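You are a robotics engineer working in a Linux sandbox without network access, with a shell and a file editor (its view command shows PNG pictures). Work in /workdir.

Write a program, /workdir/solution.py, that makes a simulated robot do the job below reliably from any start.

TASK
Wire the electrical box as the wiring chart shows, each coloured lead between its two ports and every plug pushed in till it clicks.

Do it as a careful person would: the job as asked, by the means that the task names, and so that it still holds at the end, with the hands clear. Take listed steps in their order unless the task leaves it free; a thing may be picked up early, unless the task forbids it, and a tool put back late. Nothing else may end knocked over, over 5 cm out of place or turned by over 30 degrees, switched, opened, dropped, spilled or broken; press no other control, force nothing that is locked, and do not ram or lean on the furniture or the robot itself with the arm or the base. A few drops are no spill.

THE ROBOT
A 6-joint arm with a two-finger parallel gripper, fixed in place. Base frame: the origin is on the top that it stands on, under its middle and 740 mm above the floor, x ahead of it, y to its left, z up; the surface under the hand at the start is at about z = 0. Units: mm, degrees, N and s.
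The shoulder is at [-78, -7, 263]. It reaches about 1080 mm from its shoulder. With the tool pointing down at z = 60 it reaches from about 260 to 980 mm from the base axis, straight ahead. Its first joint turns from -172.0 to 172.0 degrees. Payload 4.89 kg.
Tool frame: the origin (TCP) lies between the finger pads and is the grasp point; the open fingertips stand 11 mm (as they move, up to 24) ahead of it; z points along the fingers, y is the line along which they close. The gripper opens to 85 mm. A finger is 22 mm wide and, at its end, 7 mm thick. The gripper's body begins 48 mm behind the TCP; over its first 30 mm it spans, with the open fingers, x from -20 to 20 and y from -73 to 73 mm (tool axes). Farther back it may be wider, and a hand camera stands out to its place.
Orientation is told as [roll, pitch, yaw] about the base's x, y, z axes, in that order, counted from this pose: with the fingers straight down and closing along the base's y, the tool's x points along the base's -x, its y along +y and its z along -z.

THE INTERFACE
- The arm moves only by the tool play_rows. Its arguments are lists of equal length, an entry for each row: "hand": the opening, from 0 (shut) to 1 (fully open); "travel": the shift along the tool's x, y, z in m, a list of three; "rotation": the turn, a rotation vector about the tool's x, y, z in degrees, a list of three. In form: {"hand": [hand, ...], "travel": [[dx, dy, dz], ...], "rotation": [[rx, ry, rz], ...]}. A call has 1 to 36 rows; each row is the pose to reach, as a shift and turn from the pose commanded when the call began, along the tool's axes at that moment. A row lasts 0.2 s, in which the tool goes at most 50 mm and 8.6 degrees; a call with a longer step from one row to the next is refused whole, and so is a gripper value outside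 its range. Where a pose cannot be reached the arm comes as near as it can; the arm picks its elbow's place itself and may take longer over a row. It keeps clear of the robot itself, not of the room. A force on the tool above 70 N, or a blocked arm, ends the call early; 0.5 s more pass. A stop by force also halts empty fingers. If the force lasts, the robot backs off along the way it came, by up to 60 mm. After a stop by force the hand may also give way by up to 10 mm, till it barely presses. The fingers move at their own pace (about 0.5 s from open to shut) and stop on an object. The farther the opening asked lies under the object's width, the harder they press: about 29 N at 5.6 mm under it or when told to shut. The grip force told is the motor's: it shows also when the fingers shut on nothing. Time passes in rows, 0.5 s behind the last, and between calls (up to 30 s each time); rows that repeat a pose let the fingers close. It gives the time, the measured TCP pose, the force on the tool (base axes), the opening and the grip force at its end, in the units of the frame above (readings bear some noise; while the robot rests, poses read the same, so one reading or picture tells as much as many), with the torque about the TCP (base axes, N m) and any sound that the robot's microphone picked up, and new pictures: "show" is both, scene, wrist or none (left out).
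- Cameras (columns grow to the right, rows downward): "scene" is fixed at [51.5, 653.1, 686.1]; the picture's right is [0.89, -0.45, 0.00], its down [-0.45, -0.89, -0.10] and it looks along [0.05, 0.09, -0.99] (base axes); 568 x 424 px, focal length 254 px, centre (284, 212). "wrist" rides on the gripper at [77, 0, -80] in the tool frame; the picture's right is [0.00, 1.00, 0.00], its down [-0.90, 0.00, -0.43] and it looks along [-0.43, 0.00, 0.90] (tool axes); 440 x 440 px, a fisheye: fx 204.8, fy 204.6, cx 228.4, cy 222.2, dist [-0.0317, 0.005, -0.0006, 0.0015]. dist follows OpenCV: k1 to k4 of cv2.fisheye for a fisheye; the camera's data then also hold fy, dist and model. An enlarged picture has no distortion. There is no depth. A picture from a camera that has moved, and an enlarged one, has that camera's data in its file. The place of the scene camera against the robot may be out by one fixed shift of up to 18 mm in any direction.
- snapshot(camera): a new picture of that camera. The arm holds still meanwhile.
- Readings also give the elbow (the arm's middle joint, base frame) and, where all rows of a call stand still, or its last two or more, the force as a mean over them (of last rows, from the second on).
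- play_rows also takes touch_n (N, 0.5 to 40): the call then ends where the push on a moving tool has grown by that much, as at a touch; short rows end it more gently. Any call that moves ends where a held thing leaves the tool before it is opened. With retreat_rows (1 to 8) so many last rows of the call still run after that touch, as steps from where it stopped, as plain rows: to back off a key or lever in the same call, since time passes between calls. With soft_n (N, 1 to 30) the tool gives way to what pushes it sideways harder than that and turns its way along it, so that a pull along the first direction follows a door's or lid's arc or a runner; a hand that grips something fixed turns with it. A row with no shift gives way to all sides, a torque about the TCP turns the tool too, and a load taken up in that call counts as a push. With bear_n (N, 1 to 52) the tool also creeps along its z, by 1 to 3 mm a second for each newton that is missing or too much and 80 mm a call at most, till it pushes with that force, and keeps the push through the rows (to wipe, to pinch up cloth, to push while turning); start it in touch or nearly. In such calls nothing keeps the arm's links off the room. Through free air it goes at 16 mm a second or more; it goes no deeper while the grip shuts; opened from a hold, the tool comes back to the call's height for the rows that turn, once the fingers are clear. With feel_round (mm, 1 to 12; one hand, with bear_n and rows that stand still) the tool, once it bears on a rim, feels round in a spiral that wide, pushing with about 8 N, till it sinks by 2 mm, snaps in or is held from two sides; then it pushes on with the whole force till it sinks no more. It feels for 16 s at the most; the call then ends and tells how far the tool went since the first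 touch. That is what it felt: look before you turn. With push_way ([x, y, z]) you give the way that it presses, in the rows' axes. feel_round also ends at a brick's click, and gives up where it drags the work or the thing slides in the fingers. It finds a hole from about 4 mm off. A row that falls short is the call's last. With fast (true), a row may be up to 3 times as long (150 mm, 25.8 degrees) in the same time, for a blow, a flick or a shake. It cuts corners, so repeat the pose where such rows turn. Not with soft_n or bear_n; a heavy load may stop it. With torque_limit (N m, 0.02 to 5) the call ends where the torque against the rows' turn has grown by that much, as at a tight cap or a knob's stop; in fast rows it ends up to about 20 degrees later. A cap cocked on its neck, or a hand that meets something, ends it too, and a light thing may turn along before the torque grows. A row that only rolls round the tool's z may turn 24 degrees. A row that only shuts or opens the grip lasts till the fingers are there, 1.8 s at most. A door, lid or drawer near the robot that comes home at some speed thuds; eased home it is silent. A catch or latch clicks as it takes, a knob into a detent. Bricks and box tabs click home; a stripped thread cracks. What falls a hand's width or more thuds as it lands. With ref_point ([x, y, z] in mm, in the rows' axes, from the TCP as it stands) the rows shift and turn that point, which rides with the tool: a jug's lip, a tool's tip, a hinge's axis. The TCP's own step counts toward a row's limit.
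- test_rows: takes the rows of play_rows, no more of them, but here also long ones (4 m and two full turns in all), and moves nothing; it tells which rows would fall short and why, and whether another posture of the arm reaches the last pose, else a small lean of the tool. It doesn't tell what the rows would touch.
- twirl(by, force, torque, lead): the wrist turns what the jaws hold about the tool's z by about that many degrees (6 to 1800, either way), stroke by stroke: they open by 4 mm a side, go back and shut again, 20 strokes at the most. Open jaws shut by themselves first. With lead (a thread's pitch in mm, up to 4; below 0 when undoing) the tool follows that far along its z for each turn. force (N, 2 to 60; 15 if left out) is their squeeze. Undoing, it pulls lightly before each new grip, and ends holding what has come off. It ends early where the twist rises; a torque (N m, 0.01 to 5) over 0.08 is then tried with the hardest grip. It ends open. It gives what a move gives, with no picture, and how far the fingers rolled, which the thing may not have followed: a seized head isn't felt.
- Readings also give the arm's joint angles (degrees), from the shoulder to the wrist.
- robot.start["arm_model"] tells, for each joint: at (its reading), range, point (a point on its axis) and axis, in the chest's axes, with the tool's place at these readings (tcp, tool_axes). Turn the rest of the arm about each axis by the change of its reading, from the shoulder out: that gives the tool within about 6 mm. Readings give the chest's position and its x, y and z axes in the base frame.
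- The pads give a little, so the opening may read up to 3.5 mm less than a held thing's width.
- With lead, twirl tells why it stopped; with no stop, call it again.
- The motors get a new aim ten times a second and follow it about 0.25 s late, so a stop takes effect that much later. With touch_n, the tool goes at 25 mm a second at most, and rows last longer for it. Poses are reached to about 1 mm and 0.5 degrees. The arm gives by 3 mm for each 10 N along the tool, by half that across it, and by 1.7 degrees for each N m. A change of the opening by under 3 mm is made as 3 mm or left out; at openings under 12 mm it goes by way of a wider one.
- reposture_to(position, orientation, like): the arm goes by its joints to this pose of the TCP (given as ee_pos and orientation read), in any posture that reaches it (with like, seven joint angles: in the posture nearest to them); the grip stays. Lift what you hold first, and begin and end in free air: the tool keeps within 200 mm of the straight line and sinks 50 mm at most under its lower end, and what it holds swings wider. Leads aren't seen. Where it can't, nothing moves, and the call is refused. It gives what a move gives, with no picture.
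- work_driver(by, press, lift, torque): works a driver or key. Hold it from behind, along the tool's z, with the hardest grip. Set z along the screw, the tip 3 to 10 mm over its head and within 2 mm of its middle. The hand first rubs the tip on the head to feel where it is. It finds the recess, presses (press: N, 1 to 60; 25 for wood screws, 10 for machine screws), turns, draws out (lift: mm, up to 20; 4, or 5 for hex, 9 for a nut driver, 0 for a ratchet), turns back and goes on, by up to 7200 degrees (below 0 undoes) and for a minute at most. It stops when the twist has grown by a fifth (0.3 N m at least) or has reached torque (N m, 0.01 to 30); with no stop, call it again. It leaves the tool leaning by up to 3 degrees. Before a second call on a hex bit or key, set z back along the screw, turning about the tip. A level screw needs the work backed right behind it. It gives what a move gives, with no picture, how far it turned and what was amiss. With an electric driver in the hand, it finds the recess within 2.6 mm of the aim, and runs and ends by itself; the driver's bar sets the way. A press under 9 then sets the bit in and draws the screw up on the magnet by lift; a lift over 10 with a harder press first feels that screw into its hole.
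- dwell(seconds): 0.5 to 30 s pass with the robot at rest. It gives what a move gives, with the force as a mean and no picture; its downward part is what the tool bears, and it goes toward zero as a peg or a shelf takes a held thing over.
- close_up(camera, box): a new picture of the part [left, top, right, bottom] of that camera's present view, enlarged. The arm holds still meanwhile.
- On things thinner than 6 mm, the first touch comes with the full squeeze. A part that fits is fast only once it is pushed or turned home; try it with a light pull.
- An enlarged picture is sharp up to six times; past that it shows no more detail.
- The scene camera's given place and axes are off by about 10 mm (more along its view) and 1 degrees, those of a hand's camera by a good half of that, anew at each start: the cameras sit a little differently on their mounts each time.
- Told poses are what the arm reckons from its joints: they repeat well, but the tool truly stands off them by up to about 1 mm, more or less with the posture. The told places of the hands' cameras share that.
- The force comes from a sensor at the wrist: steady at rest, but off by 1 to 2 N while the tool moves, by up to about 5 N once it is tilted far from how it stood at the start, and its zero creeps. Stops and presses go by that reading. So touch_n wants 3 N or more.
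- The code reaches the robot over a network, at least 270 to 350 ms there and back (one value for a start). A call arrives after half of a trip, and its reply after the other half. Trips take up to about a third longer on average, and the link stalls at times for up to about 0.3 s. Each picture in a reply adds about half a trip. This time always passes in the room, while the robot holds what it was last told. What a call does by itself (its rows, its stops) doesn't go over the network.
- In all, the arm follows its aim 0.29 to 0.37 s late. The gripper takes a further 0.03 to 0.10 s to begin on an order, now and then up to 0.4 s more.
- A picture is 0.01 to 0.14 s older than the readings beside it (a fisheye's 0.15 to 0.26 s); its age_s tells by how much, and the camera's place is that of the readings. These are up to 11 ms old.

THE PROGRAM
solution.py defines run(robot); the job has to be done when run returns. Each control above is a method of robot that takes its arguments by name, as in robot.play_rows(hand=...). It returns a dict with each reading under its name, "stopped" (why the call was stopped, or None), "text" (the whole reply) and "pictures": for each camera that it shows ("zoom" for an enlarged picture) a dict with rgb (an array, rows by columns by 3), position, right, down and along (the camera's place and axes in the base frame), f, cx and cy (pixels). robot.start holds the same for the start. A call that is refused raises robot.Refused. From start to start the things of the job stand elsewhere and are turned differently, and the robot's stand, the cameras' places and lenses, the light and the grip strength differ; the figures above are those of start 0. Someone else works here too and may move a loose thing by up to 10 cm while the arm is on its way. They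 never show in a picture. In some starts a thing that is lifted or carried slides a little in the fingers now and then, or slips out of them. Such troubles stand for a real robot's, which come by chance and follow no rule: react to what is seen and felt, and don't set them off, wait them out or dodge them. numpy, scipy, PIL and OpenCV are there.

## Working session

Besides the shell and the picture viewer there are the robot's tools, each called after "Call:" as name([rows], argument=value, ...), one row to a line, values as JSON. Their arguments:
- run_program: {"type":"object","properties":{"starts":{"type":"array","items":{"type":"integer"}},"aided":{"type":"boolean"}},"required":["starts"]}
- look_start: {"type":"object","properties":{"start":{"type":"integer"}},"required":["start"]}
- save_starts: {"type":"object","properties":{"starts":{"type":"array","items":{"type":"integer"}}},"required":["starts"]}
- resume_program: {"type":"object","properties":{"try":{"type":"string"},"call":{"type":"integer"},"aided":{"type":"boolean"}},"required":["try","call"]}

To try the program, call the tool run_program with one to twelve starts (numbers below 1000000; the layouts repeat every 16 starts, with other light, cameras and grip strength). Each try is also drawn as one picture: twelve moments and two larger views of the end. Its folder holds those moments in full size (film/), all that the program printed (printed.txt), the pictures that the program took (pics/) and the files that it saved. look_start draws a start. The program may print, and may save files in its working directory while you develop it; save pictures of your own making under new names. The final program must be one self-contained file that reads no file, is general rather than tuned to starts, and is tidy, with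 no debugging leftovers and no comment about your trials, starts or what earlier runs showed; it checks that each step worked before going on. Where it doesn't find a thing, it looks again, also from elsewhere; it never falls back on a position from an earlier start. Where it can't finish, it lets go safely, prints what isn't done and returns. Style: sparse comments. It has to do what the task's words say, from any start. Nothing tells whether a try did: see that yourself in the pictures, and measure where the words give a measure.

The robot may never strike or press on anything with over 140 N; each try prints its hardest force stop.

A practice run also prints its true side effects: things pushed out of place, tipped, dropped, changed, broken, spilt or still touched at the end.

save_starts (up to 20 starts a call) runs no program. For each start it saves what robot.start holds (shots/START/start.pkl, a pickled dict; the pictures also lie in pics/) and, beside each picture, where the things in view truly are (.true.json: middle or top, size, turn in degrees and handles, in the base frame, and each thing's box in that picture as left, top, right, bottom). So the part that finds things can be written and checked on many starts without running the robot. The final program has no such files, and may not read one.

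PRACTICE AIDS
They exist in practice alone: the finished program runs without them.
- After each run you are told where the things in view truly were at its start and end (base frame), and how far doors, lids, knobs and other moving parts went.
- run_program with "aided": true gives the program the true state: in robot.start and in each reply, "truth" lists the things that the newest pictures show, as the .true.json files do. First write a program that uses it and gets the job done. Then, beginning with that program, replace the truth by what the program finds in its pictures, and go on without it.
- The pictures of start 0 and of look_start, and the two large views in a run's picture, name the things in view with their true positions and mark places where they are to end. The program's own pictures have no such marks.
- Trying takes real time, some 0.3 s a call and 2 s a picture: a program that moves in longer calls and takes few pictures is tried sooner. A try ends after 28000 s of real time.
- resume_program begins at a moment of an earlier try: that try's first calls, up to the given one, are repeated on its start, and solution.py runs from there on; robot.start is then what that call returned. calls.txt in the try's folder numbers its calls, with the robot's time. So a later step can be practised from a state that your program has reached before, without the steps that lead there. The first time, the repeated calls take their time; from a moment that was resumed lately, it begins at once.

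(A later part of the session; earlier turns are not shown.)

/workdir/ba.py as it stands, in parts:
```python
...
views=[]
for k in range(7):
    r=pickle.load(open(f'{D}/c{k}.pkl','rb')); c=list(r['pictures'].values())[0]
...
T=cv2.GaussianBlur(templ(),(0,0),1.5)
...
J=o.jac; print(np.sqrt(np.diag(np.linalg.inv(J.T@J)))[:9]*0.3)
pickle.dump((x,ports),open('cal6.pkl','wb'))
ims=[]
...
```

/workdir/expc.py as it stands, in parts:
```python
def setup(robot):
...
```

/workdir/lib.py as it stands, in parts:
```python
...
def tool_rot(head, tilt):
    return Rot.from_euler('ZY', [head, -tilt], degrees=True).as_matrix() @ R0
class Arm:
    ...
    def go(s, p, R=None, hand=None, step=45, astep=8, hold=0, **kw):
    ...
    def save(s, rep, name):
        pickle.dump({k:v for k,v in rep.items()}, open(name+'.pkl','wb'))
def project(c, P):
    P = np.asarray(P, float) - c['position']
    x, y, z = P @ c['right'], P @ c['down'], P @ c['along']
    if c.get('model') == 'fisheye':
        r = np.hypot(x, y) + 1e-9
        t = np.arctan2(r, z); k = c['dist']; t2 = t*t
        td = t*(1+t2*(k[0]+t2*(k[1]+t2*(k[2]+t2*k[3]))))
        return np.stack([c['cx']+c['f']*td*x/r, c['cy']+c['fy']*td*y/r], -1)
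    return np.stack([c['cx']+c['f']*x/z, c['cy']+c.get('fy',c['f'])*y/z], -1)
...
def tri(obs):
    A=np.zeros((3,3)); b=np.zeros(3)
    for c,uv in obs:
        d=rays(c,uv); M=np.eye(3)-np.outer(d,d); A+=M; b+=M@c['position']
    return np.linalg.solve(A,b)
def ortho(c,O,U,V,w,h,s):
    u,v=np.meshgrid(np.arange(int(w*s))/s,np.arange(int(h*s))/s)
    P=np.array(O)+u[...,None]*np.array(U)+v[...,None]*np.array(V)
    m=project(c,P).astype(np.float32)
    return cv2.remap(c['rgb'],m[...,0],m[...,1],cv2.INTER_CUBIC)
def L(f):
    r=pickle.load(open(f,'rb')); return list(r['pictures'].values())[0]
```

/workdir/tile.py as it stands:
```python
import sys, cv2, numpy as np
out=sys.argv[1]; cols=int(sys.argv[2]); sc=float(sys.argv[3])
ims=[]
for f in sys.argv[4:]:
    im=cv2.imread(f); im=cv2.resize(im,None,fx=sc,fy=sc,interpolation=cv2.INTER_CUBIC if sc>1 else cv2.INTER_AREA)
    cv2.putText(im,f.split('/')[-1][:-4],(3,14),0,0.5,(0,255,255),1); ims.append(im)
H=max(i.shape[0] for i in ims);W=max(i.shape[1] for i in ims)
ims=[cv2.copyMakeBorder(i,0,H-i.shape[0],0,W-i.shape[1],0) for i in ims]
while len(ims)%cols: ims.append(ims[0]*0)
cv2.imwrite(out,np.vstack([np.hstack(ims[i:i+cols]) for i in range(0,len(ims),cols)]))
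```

```bash
cd /workdir && sed 's/for k in range(7)/for k in range(6)/; s/cal6.pkl/cal6b.pkl/' ba.py > ba2.py && python3 ba2.py | tail -28 | cut -c1-200 | head -16;  python3 ba2.py | tail -1 | rev | cut -c1-60 | rev
cat > exp3.py <<'E'
def run(robot):
    a,brief,sc,wz,pick,insert=setup(robot)
    def test(poses):
        p0,R=a.p,a.R
        r=robot.test_rows(hand=[1]*len(poses),travel=[list(R.T@(np.array(p)-p0)/1000) for p,_ in poses],rotation=[list(Rot.from_matrix(R.T@Q).as_rotvec(degrees=True)) for _,Q in poses])
        print({k:v for k,v in r.items()})
    a.go([650,0,250],tool_rot(90,0))
    test([([500,0,100],tool_rot(90,35)),([500,0,30],tool_rot(90,35))])
    test([([500,0,100],tool_rot(90,35)),([367,150,30],tool_rot(71,35)),([500,0,100],tool_rot(90,35))])
    test([([1200,0,100],tool_rot(90,35))])
    test([([600,0,100],tool_rot(175,0))])
    pick((755,84),96)
    insert(682,40)
    R=tool_rot(90,35)
    a.go([682,144.4,60],R,step=20,hold=1)
    brief('close',a.go(a.p,R,hand=0,hold=2))
    for k in range(1,9):
        r=robot.play_rows(hand=[0]*3,travel=[list(R.T@[0,-.001,0])]*3,rotation=[[0,0,0]]*3); a.last=r
        brief('pull',r)
    a.go([682,60,60],R,step=20); a.go([682,60,28],R,step=10,hand=0); a.go(a.p,R,hand=0.4,hold=2); a.go([682,60,200],R)
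    # hand seen from the side and from the front
    a.go([450,-250,300],tool_rot(0,0),hand=18/85,hold=3); a.save(sc([450,-250,390],70),'side')
    a.go([450,-250,300],tool_rot(90,0),hand=18/85,hold=3); a.save(sc([450,-250,390],70),'front')
    a.go([450,-250,300],tool_rot(90,0),hand=38/85,hold=3); a.save(sc([450,-250,390],70),'front2')
    for i,(p,R) in enumerate([([900,-20,230],tool_rot(70,45)),([1000,20,200],tool_rot(90,50))]):
        a.go(p,R,hand=1,hold=2); a.save(robot.snapshot(camera='wrist'),f'chw{i}'); a.save(robot.close_up(camera='wrist',box=[90,130,350,390]),f'ch{i}')
E
cat lib.py expc.py exp3.py > solution.py
```

```text
[ 75.36  -0.69 -78.53] [-20.09 -19.79  88.28] 388.8 221.0 118.3
39 [  7.57   5.66 -14.52  -0.51   0.54  -0.18] 0.1315403514221745
46 [  7.64   5.66 -14.56  -0.5    0.5   -0.23] 0.1504430967872601
46 [  7.64   5.66 -14.56  -0.5    0.5   -0.23] 0.1503244974961769
[[489.37 169.38  40.43]
 [553.37 169.54  40.32]
 [617.35 169.71  40.19]
 [681.45 169.99  40.08]
 [745.62 170.17  39.96]
 [809.98 170.52  39.9 ]
 [459.44 169.25 106.36]
 [535.47 169.34 106.38]
 [611.4  169.57 106.27]
 [687.39 170.05 106.09]
 [763.76 170.35 106.19]
 [848.7  182.79 100.75]]bash: rev: command not found
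bash: rev: command not found
```

Call:
run_program(starts=[6])

```text
start 6: the program ran to its end; ended at 68 s after 39 calls; force stops 0; side effects: none; picture: runs/009_start6/film.png
truly, at the start (base frame, mm): green lead middle [309.0, 60.0, 3.0]; green plug middle [318.0, 167.0, 7.0], turned -19.0 degrees; green plug middle [367.0, 150.0, 7.0], turned -19.0 degrees; red lead middle [494.0, -37.0, 3.0]; red plug middle [425.0, 46.0, 7.0], turned 26.0 degrees; red plug middle [472.0, 68.0, 7.0], turned 26.0 degrees; orange lead middle [582.0, 17.0, 3.0]; orange plug middle [592.0, 123.0, 7.0], turned -19.0 degrees; orange plug middle [641.0, 106.0, 7.0], turned -19.0 degrees; yellow lead middle [741.0, -22.0, 3.0]; yellow plug middle [704.0, 78.0, 7.0], turned 6.0 degrees; yellow plug middle [755.0, 84.0, 7.0], turned 6.0 degrees; blue lead middle [889.0, -39.0, 3.0]; blue plug middle [825.0, 47.0, 7.0], turned 23.0 degrees; blue plug middle [873.0, 67.0, 7.0], turned 23.0 degrees; white lead middle [888.0, 58.0, 4.0]
truly, at the end (base frame, mm): green lead middle [309.0, 60.0, 3.0]; green plug middle [318.0, 167.0, 7.0], turned -19.0 degrees; green plug middle [367.0, 150.0, 7.0], turned -19.0 degrees; red lead middle [494.0, -37.0, 3.0]; red plug middle [425.0, 46.0, 7.0], turned 26.0 degrees; red plug middle [472.0, 68.0, 7.0], turned 26.0 degrees; orange lead middle [582.0, 17.0, 3.0]; orange plug middle [592.0, 123.0, 7.0], turned -19.0 degrees; orange plug middle [638.0, 107.0, 7.0], turned -18.0 degrees; yellow lead middle [641.0, -12.0, 3.0]; yellow plug middle [654.0, 98.0, 7.0], turned -18.0 degrees; yellow plug middle [684.0, 77.0, 7.0], turned -6.0 degrees; blue lead middle [889.0, -39.0, 3.0]; blue plug middle [825.0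, 47.0, 7.0], turned 23.0 degrees; blue plug middle [873.0, 67.0, 7.0], turned 23.0 degrees; white lead middle [888.0, 58.0, 4.0]
 mm and 2.0 degrees; another posture of the arm reaches the last pose)", 'pictures': {}}
{'stopped': None, 'text': 'would fall short: row 1 (row 1: joint 3 at its end (1 is at the shoulder); short by 236.0 mm and 15.0 degrees; no clear posture reaches the last pose from here)', 'would fall short': 'row 1 (row 1: joint 3 at its end (1 is at the shoulder); short by 236.0 mm and 15.0 degrees; no clear posture reaches the last pose from here)', 'pictures': {}}
{'stopped': None, 'text': 'would fall short: row 1 (row 1: joint 6 at its end (1 is at the shoulder); short by 25.0 mm and 14.0 degrees; another posture of the arm reaches the last pose)', 'would fall short': 'row 1 (row 1: joint 6 at its end (1 is at the shoulder); short by 25.0 mm and 14.0 degrees; another posture of the arm reaches the last pose)', 'pictures': {}}
close 11.3 [756.6, 68.6, 26.9] [-0.1, -34.7, 95.8] F [1.6, -1.5, 0.2] T [0.16, 0.21, 0.14] w 18.0 43.0 ['mean force: [1.59, -1.2, -0.1]']
in 19.9 [682.2, 145.1, 59.4] [-0.3, -34.5, 90.0] F [1.2, -9.5, -2.3] T [-0.09, 0.15, 0.11] w 18.0 42.6 ['mean force: [1.28, -9.81, -2.12]', 'heard: snap']
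open 22.2 [682.2, 145.0, 59.4] [-0.3, -34.5, 90.0] F [1.0, -0.6, -0.7] T [0.12, 0.13, 0.1] w 29.4 0.1 ['mean force: [0.98, -0.83, -0.76]']
close 27.2 [681.8, 144.2, 60.0] [-0.2, -35.0, 90.0] F [-0.3, -0.8, 0.7] T [0.02, 0.11, 0.13] w 18.0 42.7 ['mean force: [0.1, -0.64, 0.92]']
pull 28.9 [681.9, 144.2, 59.9] [0.0, -35.1, 90.0] F [-2.0, 2.1, 1.0] T [0.05, 0.15, 0.17] w 18.0 42.9 ['mean force: [-1.68, 1.98, 1.22]']
pull 30.5 [681.9, 144.1, 59.8] [0.0, -35.3, 90.0] F [-1.4, 4.6, 1.2] T [0.1, 0.19, 0.19] w 18.0 42.8 ['mean force: [-1.53, 4.51, 1.32]']
pull 32.1 [681.9, 144.0, 59.7] [-0.1, -35.4, 90.1] F [-1.4, 7.1, 1.2] T [0.18, 0.1, 0.12] w 18.0 42.4 ['mean force: [-1.02, 6.86, 1.38]']
pull 33.8 [682.0, 143.3, 59.8] [-0.1, -35.5, 90.1] F [0.0, 8.3, 1.6] T [0.2, 0.18, 0.18] w 18.0 42.8 ['mean force: [-0.17, 8.34, 1.57]']
pull 35.4 [682.0, 142.8, 59.7] [-0.1, -35.5, 90.1] F [-0.3, 8.3, 1.7] T [0.19, 0.15, 0.15] w 18.0 42.7 ['mean force: [0.07, 8.42, 1.79]']
pull 37.0 [682.3, 141.9, 59.9] [-0.1, -35.5, 90.1] F [0.0, 8.4, 1.8] T [0.16, 0.17, 0.17] w 18.0 43.0 ['mean force: [0.32, 8.52, 1.36]']
pull 38.6 [682.3, 140.5, 59.7] [-0.1, -35.3, 90.0] F [1.0, 8.8, 0.9] T [0.07, 0.15, 0.13] w 18.0 42.8 ['mean force: [0.73, 8.84, 0.9]']
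pull 40.3 [682.3, 140.4, 59.7] [-0.1, -35.3, 90.0] F [0.6, 8.8, 0.5] T [0.09, 0.11, 0.1] w 18.0 42.8 ['mean force: [0.84, 8.79, 0.86]']
```

```bash
cd /workdir && D=$(ls -d runs/* | tail -1); cat $D/printed.txt | cut -c1-700; python3 tile.py v/t.png 3 1 $(ls $D/pics/*.png | grep -v /000_ | tail -11)
```

```text
{'stopped': None, 'text': 'every row is in reach', 'every row is in reach': '', 'pictures': {}}
{'stopped': None, 'text': "would fall short: row 2 (row 2: the arm would meet the robot's body; short by 25.0 mm and 2.0 degrees; another posture of the arm reaches the last pose)", 'would fall short': "row 2 (row 2: the arm would meet the robot's body; short by 25.0 mm and 2.0 degrees; another posture of the arm reaches the last pose)", 'pictures': {}}
{'stopped': None, 'text': 'would fall short: row 1 (row 1: joint 3 at its end (1 is at the shoulder); short by 236.0 mm and 15.0 degrees; no clear posture reaches the last pose from here)', 'would fall short': 'row 1 (row 1: joint 3 at its end (1 is at the shoulder); short by 236.0 mm and 15.0 degrees; no clear posture reaches the last pose from here)', 'pictures': {}}
{'stopped': None, 'text': 'would fall short: row 1 (row 1: joint 6 at its end (1 is at the shoulder); short by 25.0 mm and 14.0 degrees; another posture of the arm reaches the last pose)', 'would fall short': 'row 1 (row 1: joint 6 at its end (1 is at the shoulder); short by 25.0 mm and 14.0 degrees; another posture of the arm reaches the last pose)', 'pictures': {}}
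close 11.3 [756.6, 68.6, 26.9] [-0.1, -34.7, 95.8] F [1.6, -1.5, 0.2] T [0.16, 0.21, 0.14] w 18.0 43.0 ['mean force: [1.59, -1.2, -0.1]']
in 19.9 [682.2, 145.1, 59.4] [-0.3, -34.5, 90.0] F [1.2, -9.5, -2.3] T [-0.09, 0.15, 0.11] w 18.0 42.6 ['mean force: [1.28, -9.81, -2.12]', 'heard: snap']
open 22.2 [682.2, 145.0, 59.4] [-0.3, -34.5, 90.0] F [1.0, -0.6, -0.7] T [0.12, 0.13, 0.1] w 29.4 0.1 ['mean force: [0.98, -0.83, -0.76]']
close 27.2 [681.8, 144.2, 60.0] [-0.2, -35.0, 90.0] F [-0.3, -0.8, 0.7] T [0.02, 0.11, 0.13] w 18.0 42.7 ['mean force: [0.1, -0.64, 0.92]']
pull 28.9 [681.9, 144.2, 59.9] [0.0, -35.1, 90.0] F [-2.0, 2.1, 1.0] T [0.05, 0.15, 0.17] w 18.0 42.9 ['mean force: [-1.68, 1.98, 1.22]']
pull 30.5 [681.9, 144.1, 59.8] [0.0, -35.3, 90.0] F [-1.4, 4.6, 1.2] T [0.1, 0.19, 0.19] w 18.0 42.8 ['mean force: [-1.53, 4.51, 1.32]']
pull 32.1 [681.9, 144.0, 59.7] [-0.1, -35.4, 90.1] F [-1.4, 7.1, 1.2] T [0.18, 0.1, 0.12] w 18.0 42.4 ['mean force: [-1.02, 6.86, 1.38]']
pull 33.8 [682.0, 143.3, 59.8] [-0.1, -35.5, 90.1] F [0.0, 8.3, 1.6] T [0.2, 0.18, 0.18] w 18.0 42.8 ['mean force: [-0.17, 8.34, 1.57]']
pull 35.4 [682.0, 142.8, 59.7] [-0.1, -35.5, 90.1] F [-0.3, 8.3, 1.7] T [0.19, 0.15, 0.15] w 18.0 42.7 ['mean force: [0.07, 8.42, 1.79]']
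pull 37.0 [682.3, 141.9, 59.9] [-0.1, -35.5, 90.1] F [0.0, 8.4, 1.8] T [0.16, 0.17, 0.17] w 18.0 43.0 ['mean force: [0.32, 8.52, 1.36]']
pull 38.6 [682.3, 140.5, 59.7] [-0.1, -35.3, 90.0] F [1.0, 8.8, 0.9] T [0.07, 0.15, 0.13] w 18.0 42.8 ['mean force: [0.73, 8.84, 0.9]']
pull 40.3 [682.3, 140.4, 59.7] [-0.1, -35.3, 90.0] F [0.6, 8.8, 0.5] T [0.09, 0.11, 0.1] w 18.0 42.8 ['mean force: [0.84, 8.79, 0.86]']
```

View /workdir/v/t.png

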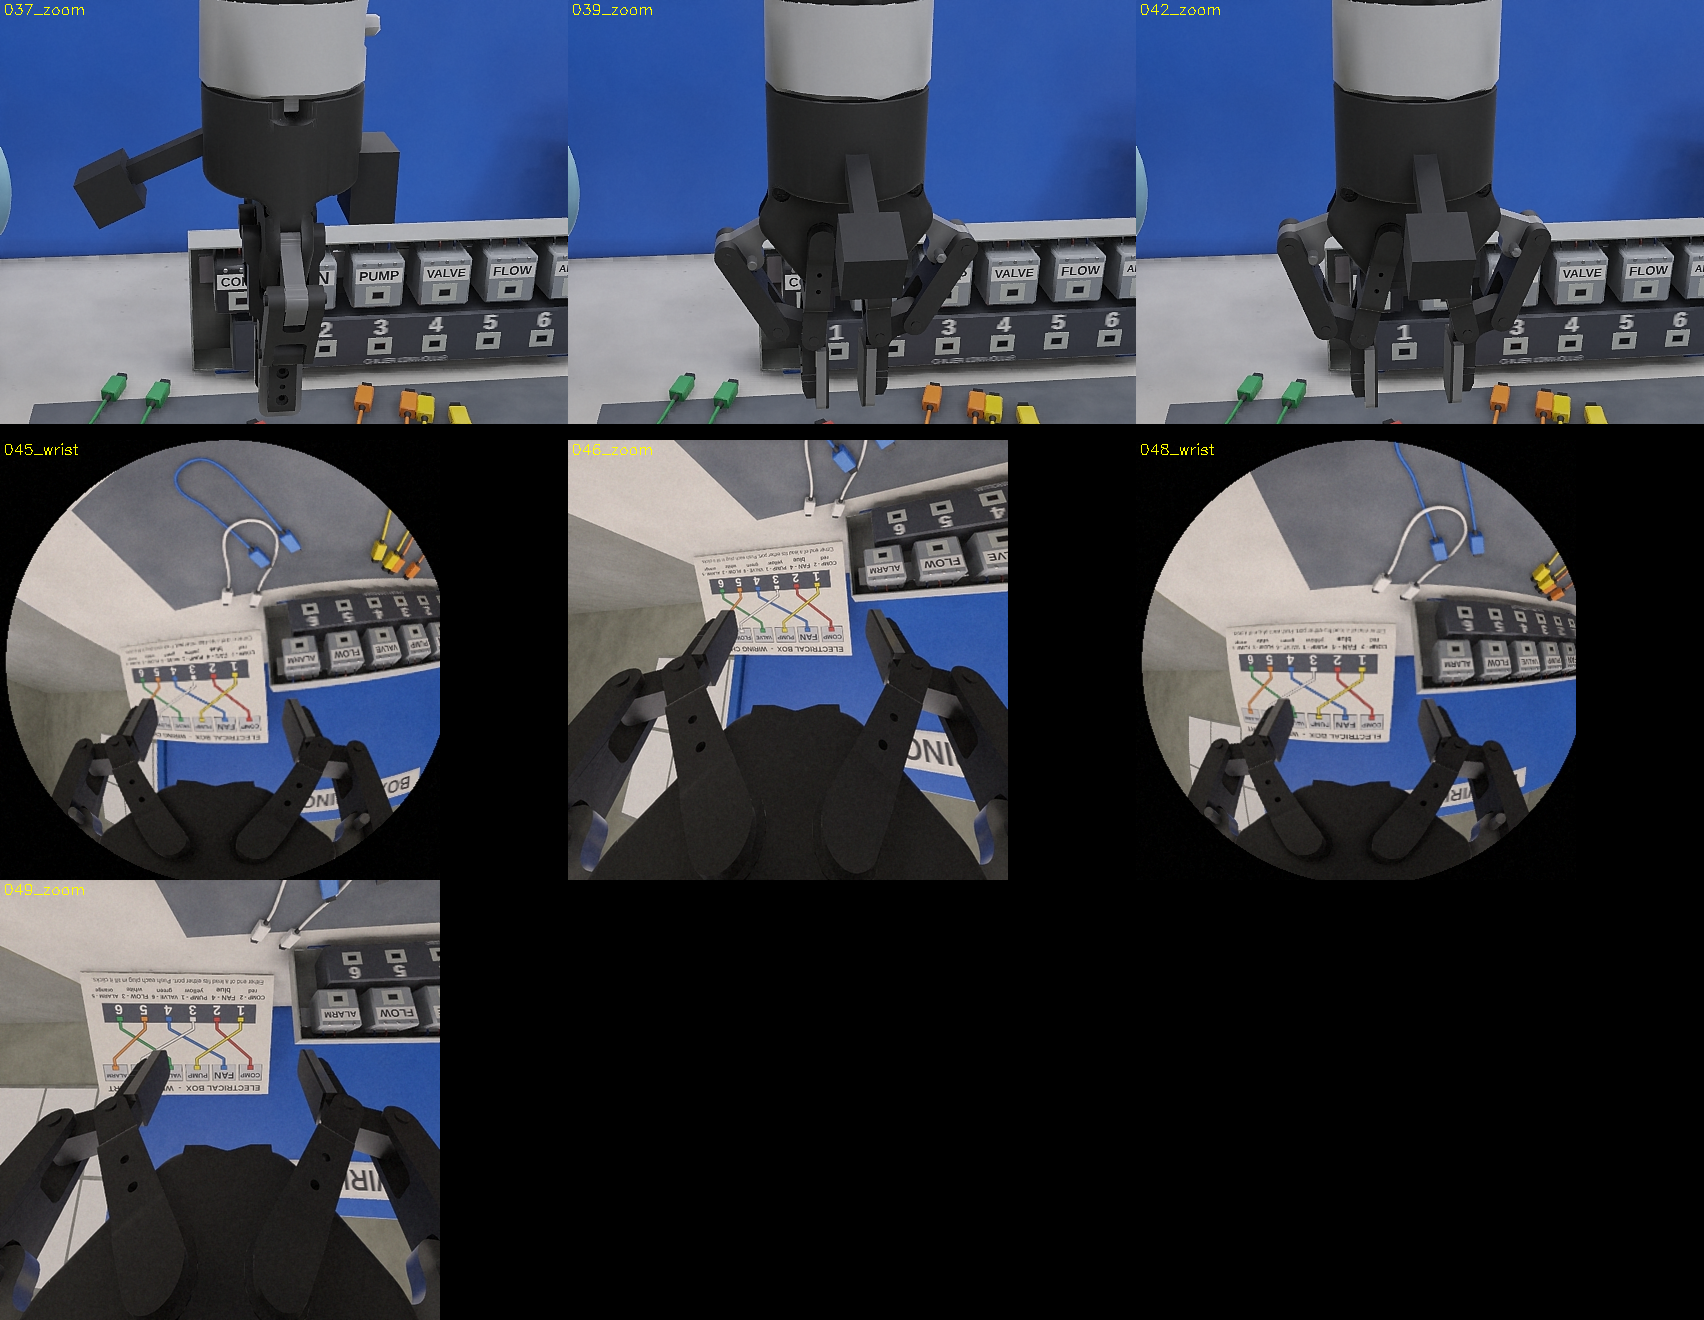

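```bash
cd /workdir && cat > m3.py <<'E'
from lib import *
from scipy.optimize import least_squares
np.set_printoptions(precision=1,suppress=True)
x,ports=pickle.load(open('cal6.pkl','rb'))
def fix(c,R,x):
    dR=R@Rot.from_rotvec(x[3:6],degrees=True).as_matrix()@R.T
    return dict(c,position=c['position']+R@x[:3],right=dR@c['right'],down=dR@c['down'],along=dR@c['along'])
D='runs/009_start6/'
ims=[]
for n in ('side','front','front2'):
    im=ortho(L(D+n+'.pkl'),[450-120,-250,300+200],[1,0,0],[0,0,-1],200,240,3)[:,:,::-1].copy()
    im=cv2.convertScaleAbs(im,alpha=1.5)
    for g in range(0,240,20):
        cv2.line(im,(0,g*3),(600,g*3),(0,255,255),1); cv2.putText(im,str(g-200),(0,g*3),0,.4,(0,0,255))
        cv2.line(im,(g*3,0),(g*3,720),(0,255,255),1); cv2.putText(im,str(g-120),(g*3,10),0,.4,(0,0,255))
    ims.append(im)
cv2.imwrite('v/t.png',np.hstack(ims))
c0=fix(L(D+'ch0.pkl'),tool_rot(70,45),x); c1=fix(L(D+'ch1.pkl'),tool_rot(90,50),x)
# scene camera correction from ports
bx=L('runs/003_start6/bx0.pkl'); sc=L('runs/003_start6/ch0.pkl')
uv=np.array([[309,700],[474,692],[637,685],[797,677],[955,669],[1111,661],[230,552],[432,543],[631,535],[826,526],[1019,518],[1208,510]])/2.5
Pp=np.array([[650+64*(i-2.5),170,40] for i in range(6)]+[[650+76*(i-2.5),170,106] for i in range(6)],float)
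o=least_squares(lambda z: np.r_[(project(fix(bx,np.eye(3),z),Pp)-uv).ravel(),z[:3]/20,z[3:]],np.zeros(6)); print(o.x,np.abs(o.fun).max())
sc=fix(sc,np.eye(3),o.x)
pts=dict(TL=((624-568,55),(268,1093-880)),sq1=((708-568,257),(241,1020-880)),sq6=((1000-568,262),(119,1019-880)),comp=((676-568,131),(250,1068-880)),alarm=((1017-568,134),(115,1067-880)),BR=((1086-568,372),(80,973-880)))
for k,(a,b) in pts.items(): print(k,tri([(sc,a),(c1,b)])-[650,170,0])
E
python3 m3.py
```

```text
[ 3.6  4.3 -9.5  0.2 -0.3  0.1] 0.4728497403292213
TL [289.9 266.8 264.9]
sq1 [349.  156.8  95.4]
sq6 [620.  119.7  95.9]
comp [332.4 221.6 201.5]
alarm [662.2 188.6 199.2]
BR [628.3  11.1  38.1]
```

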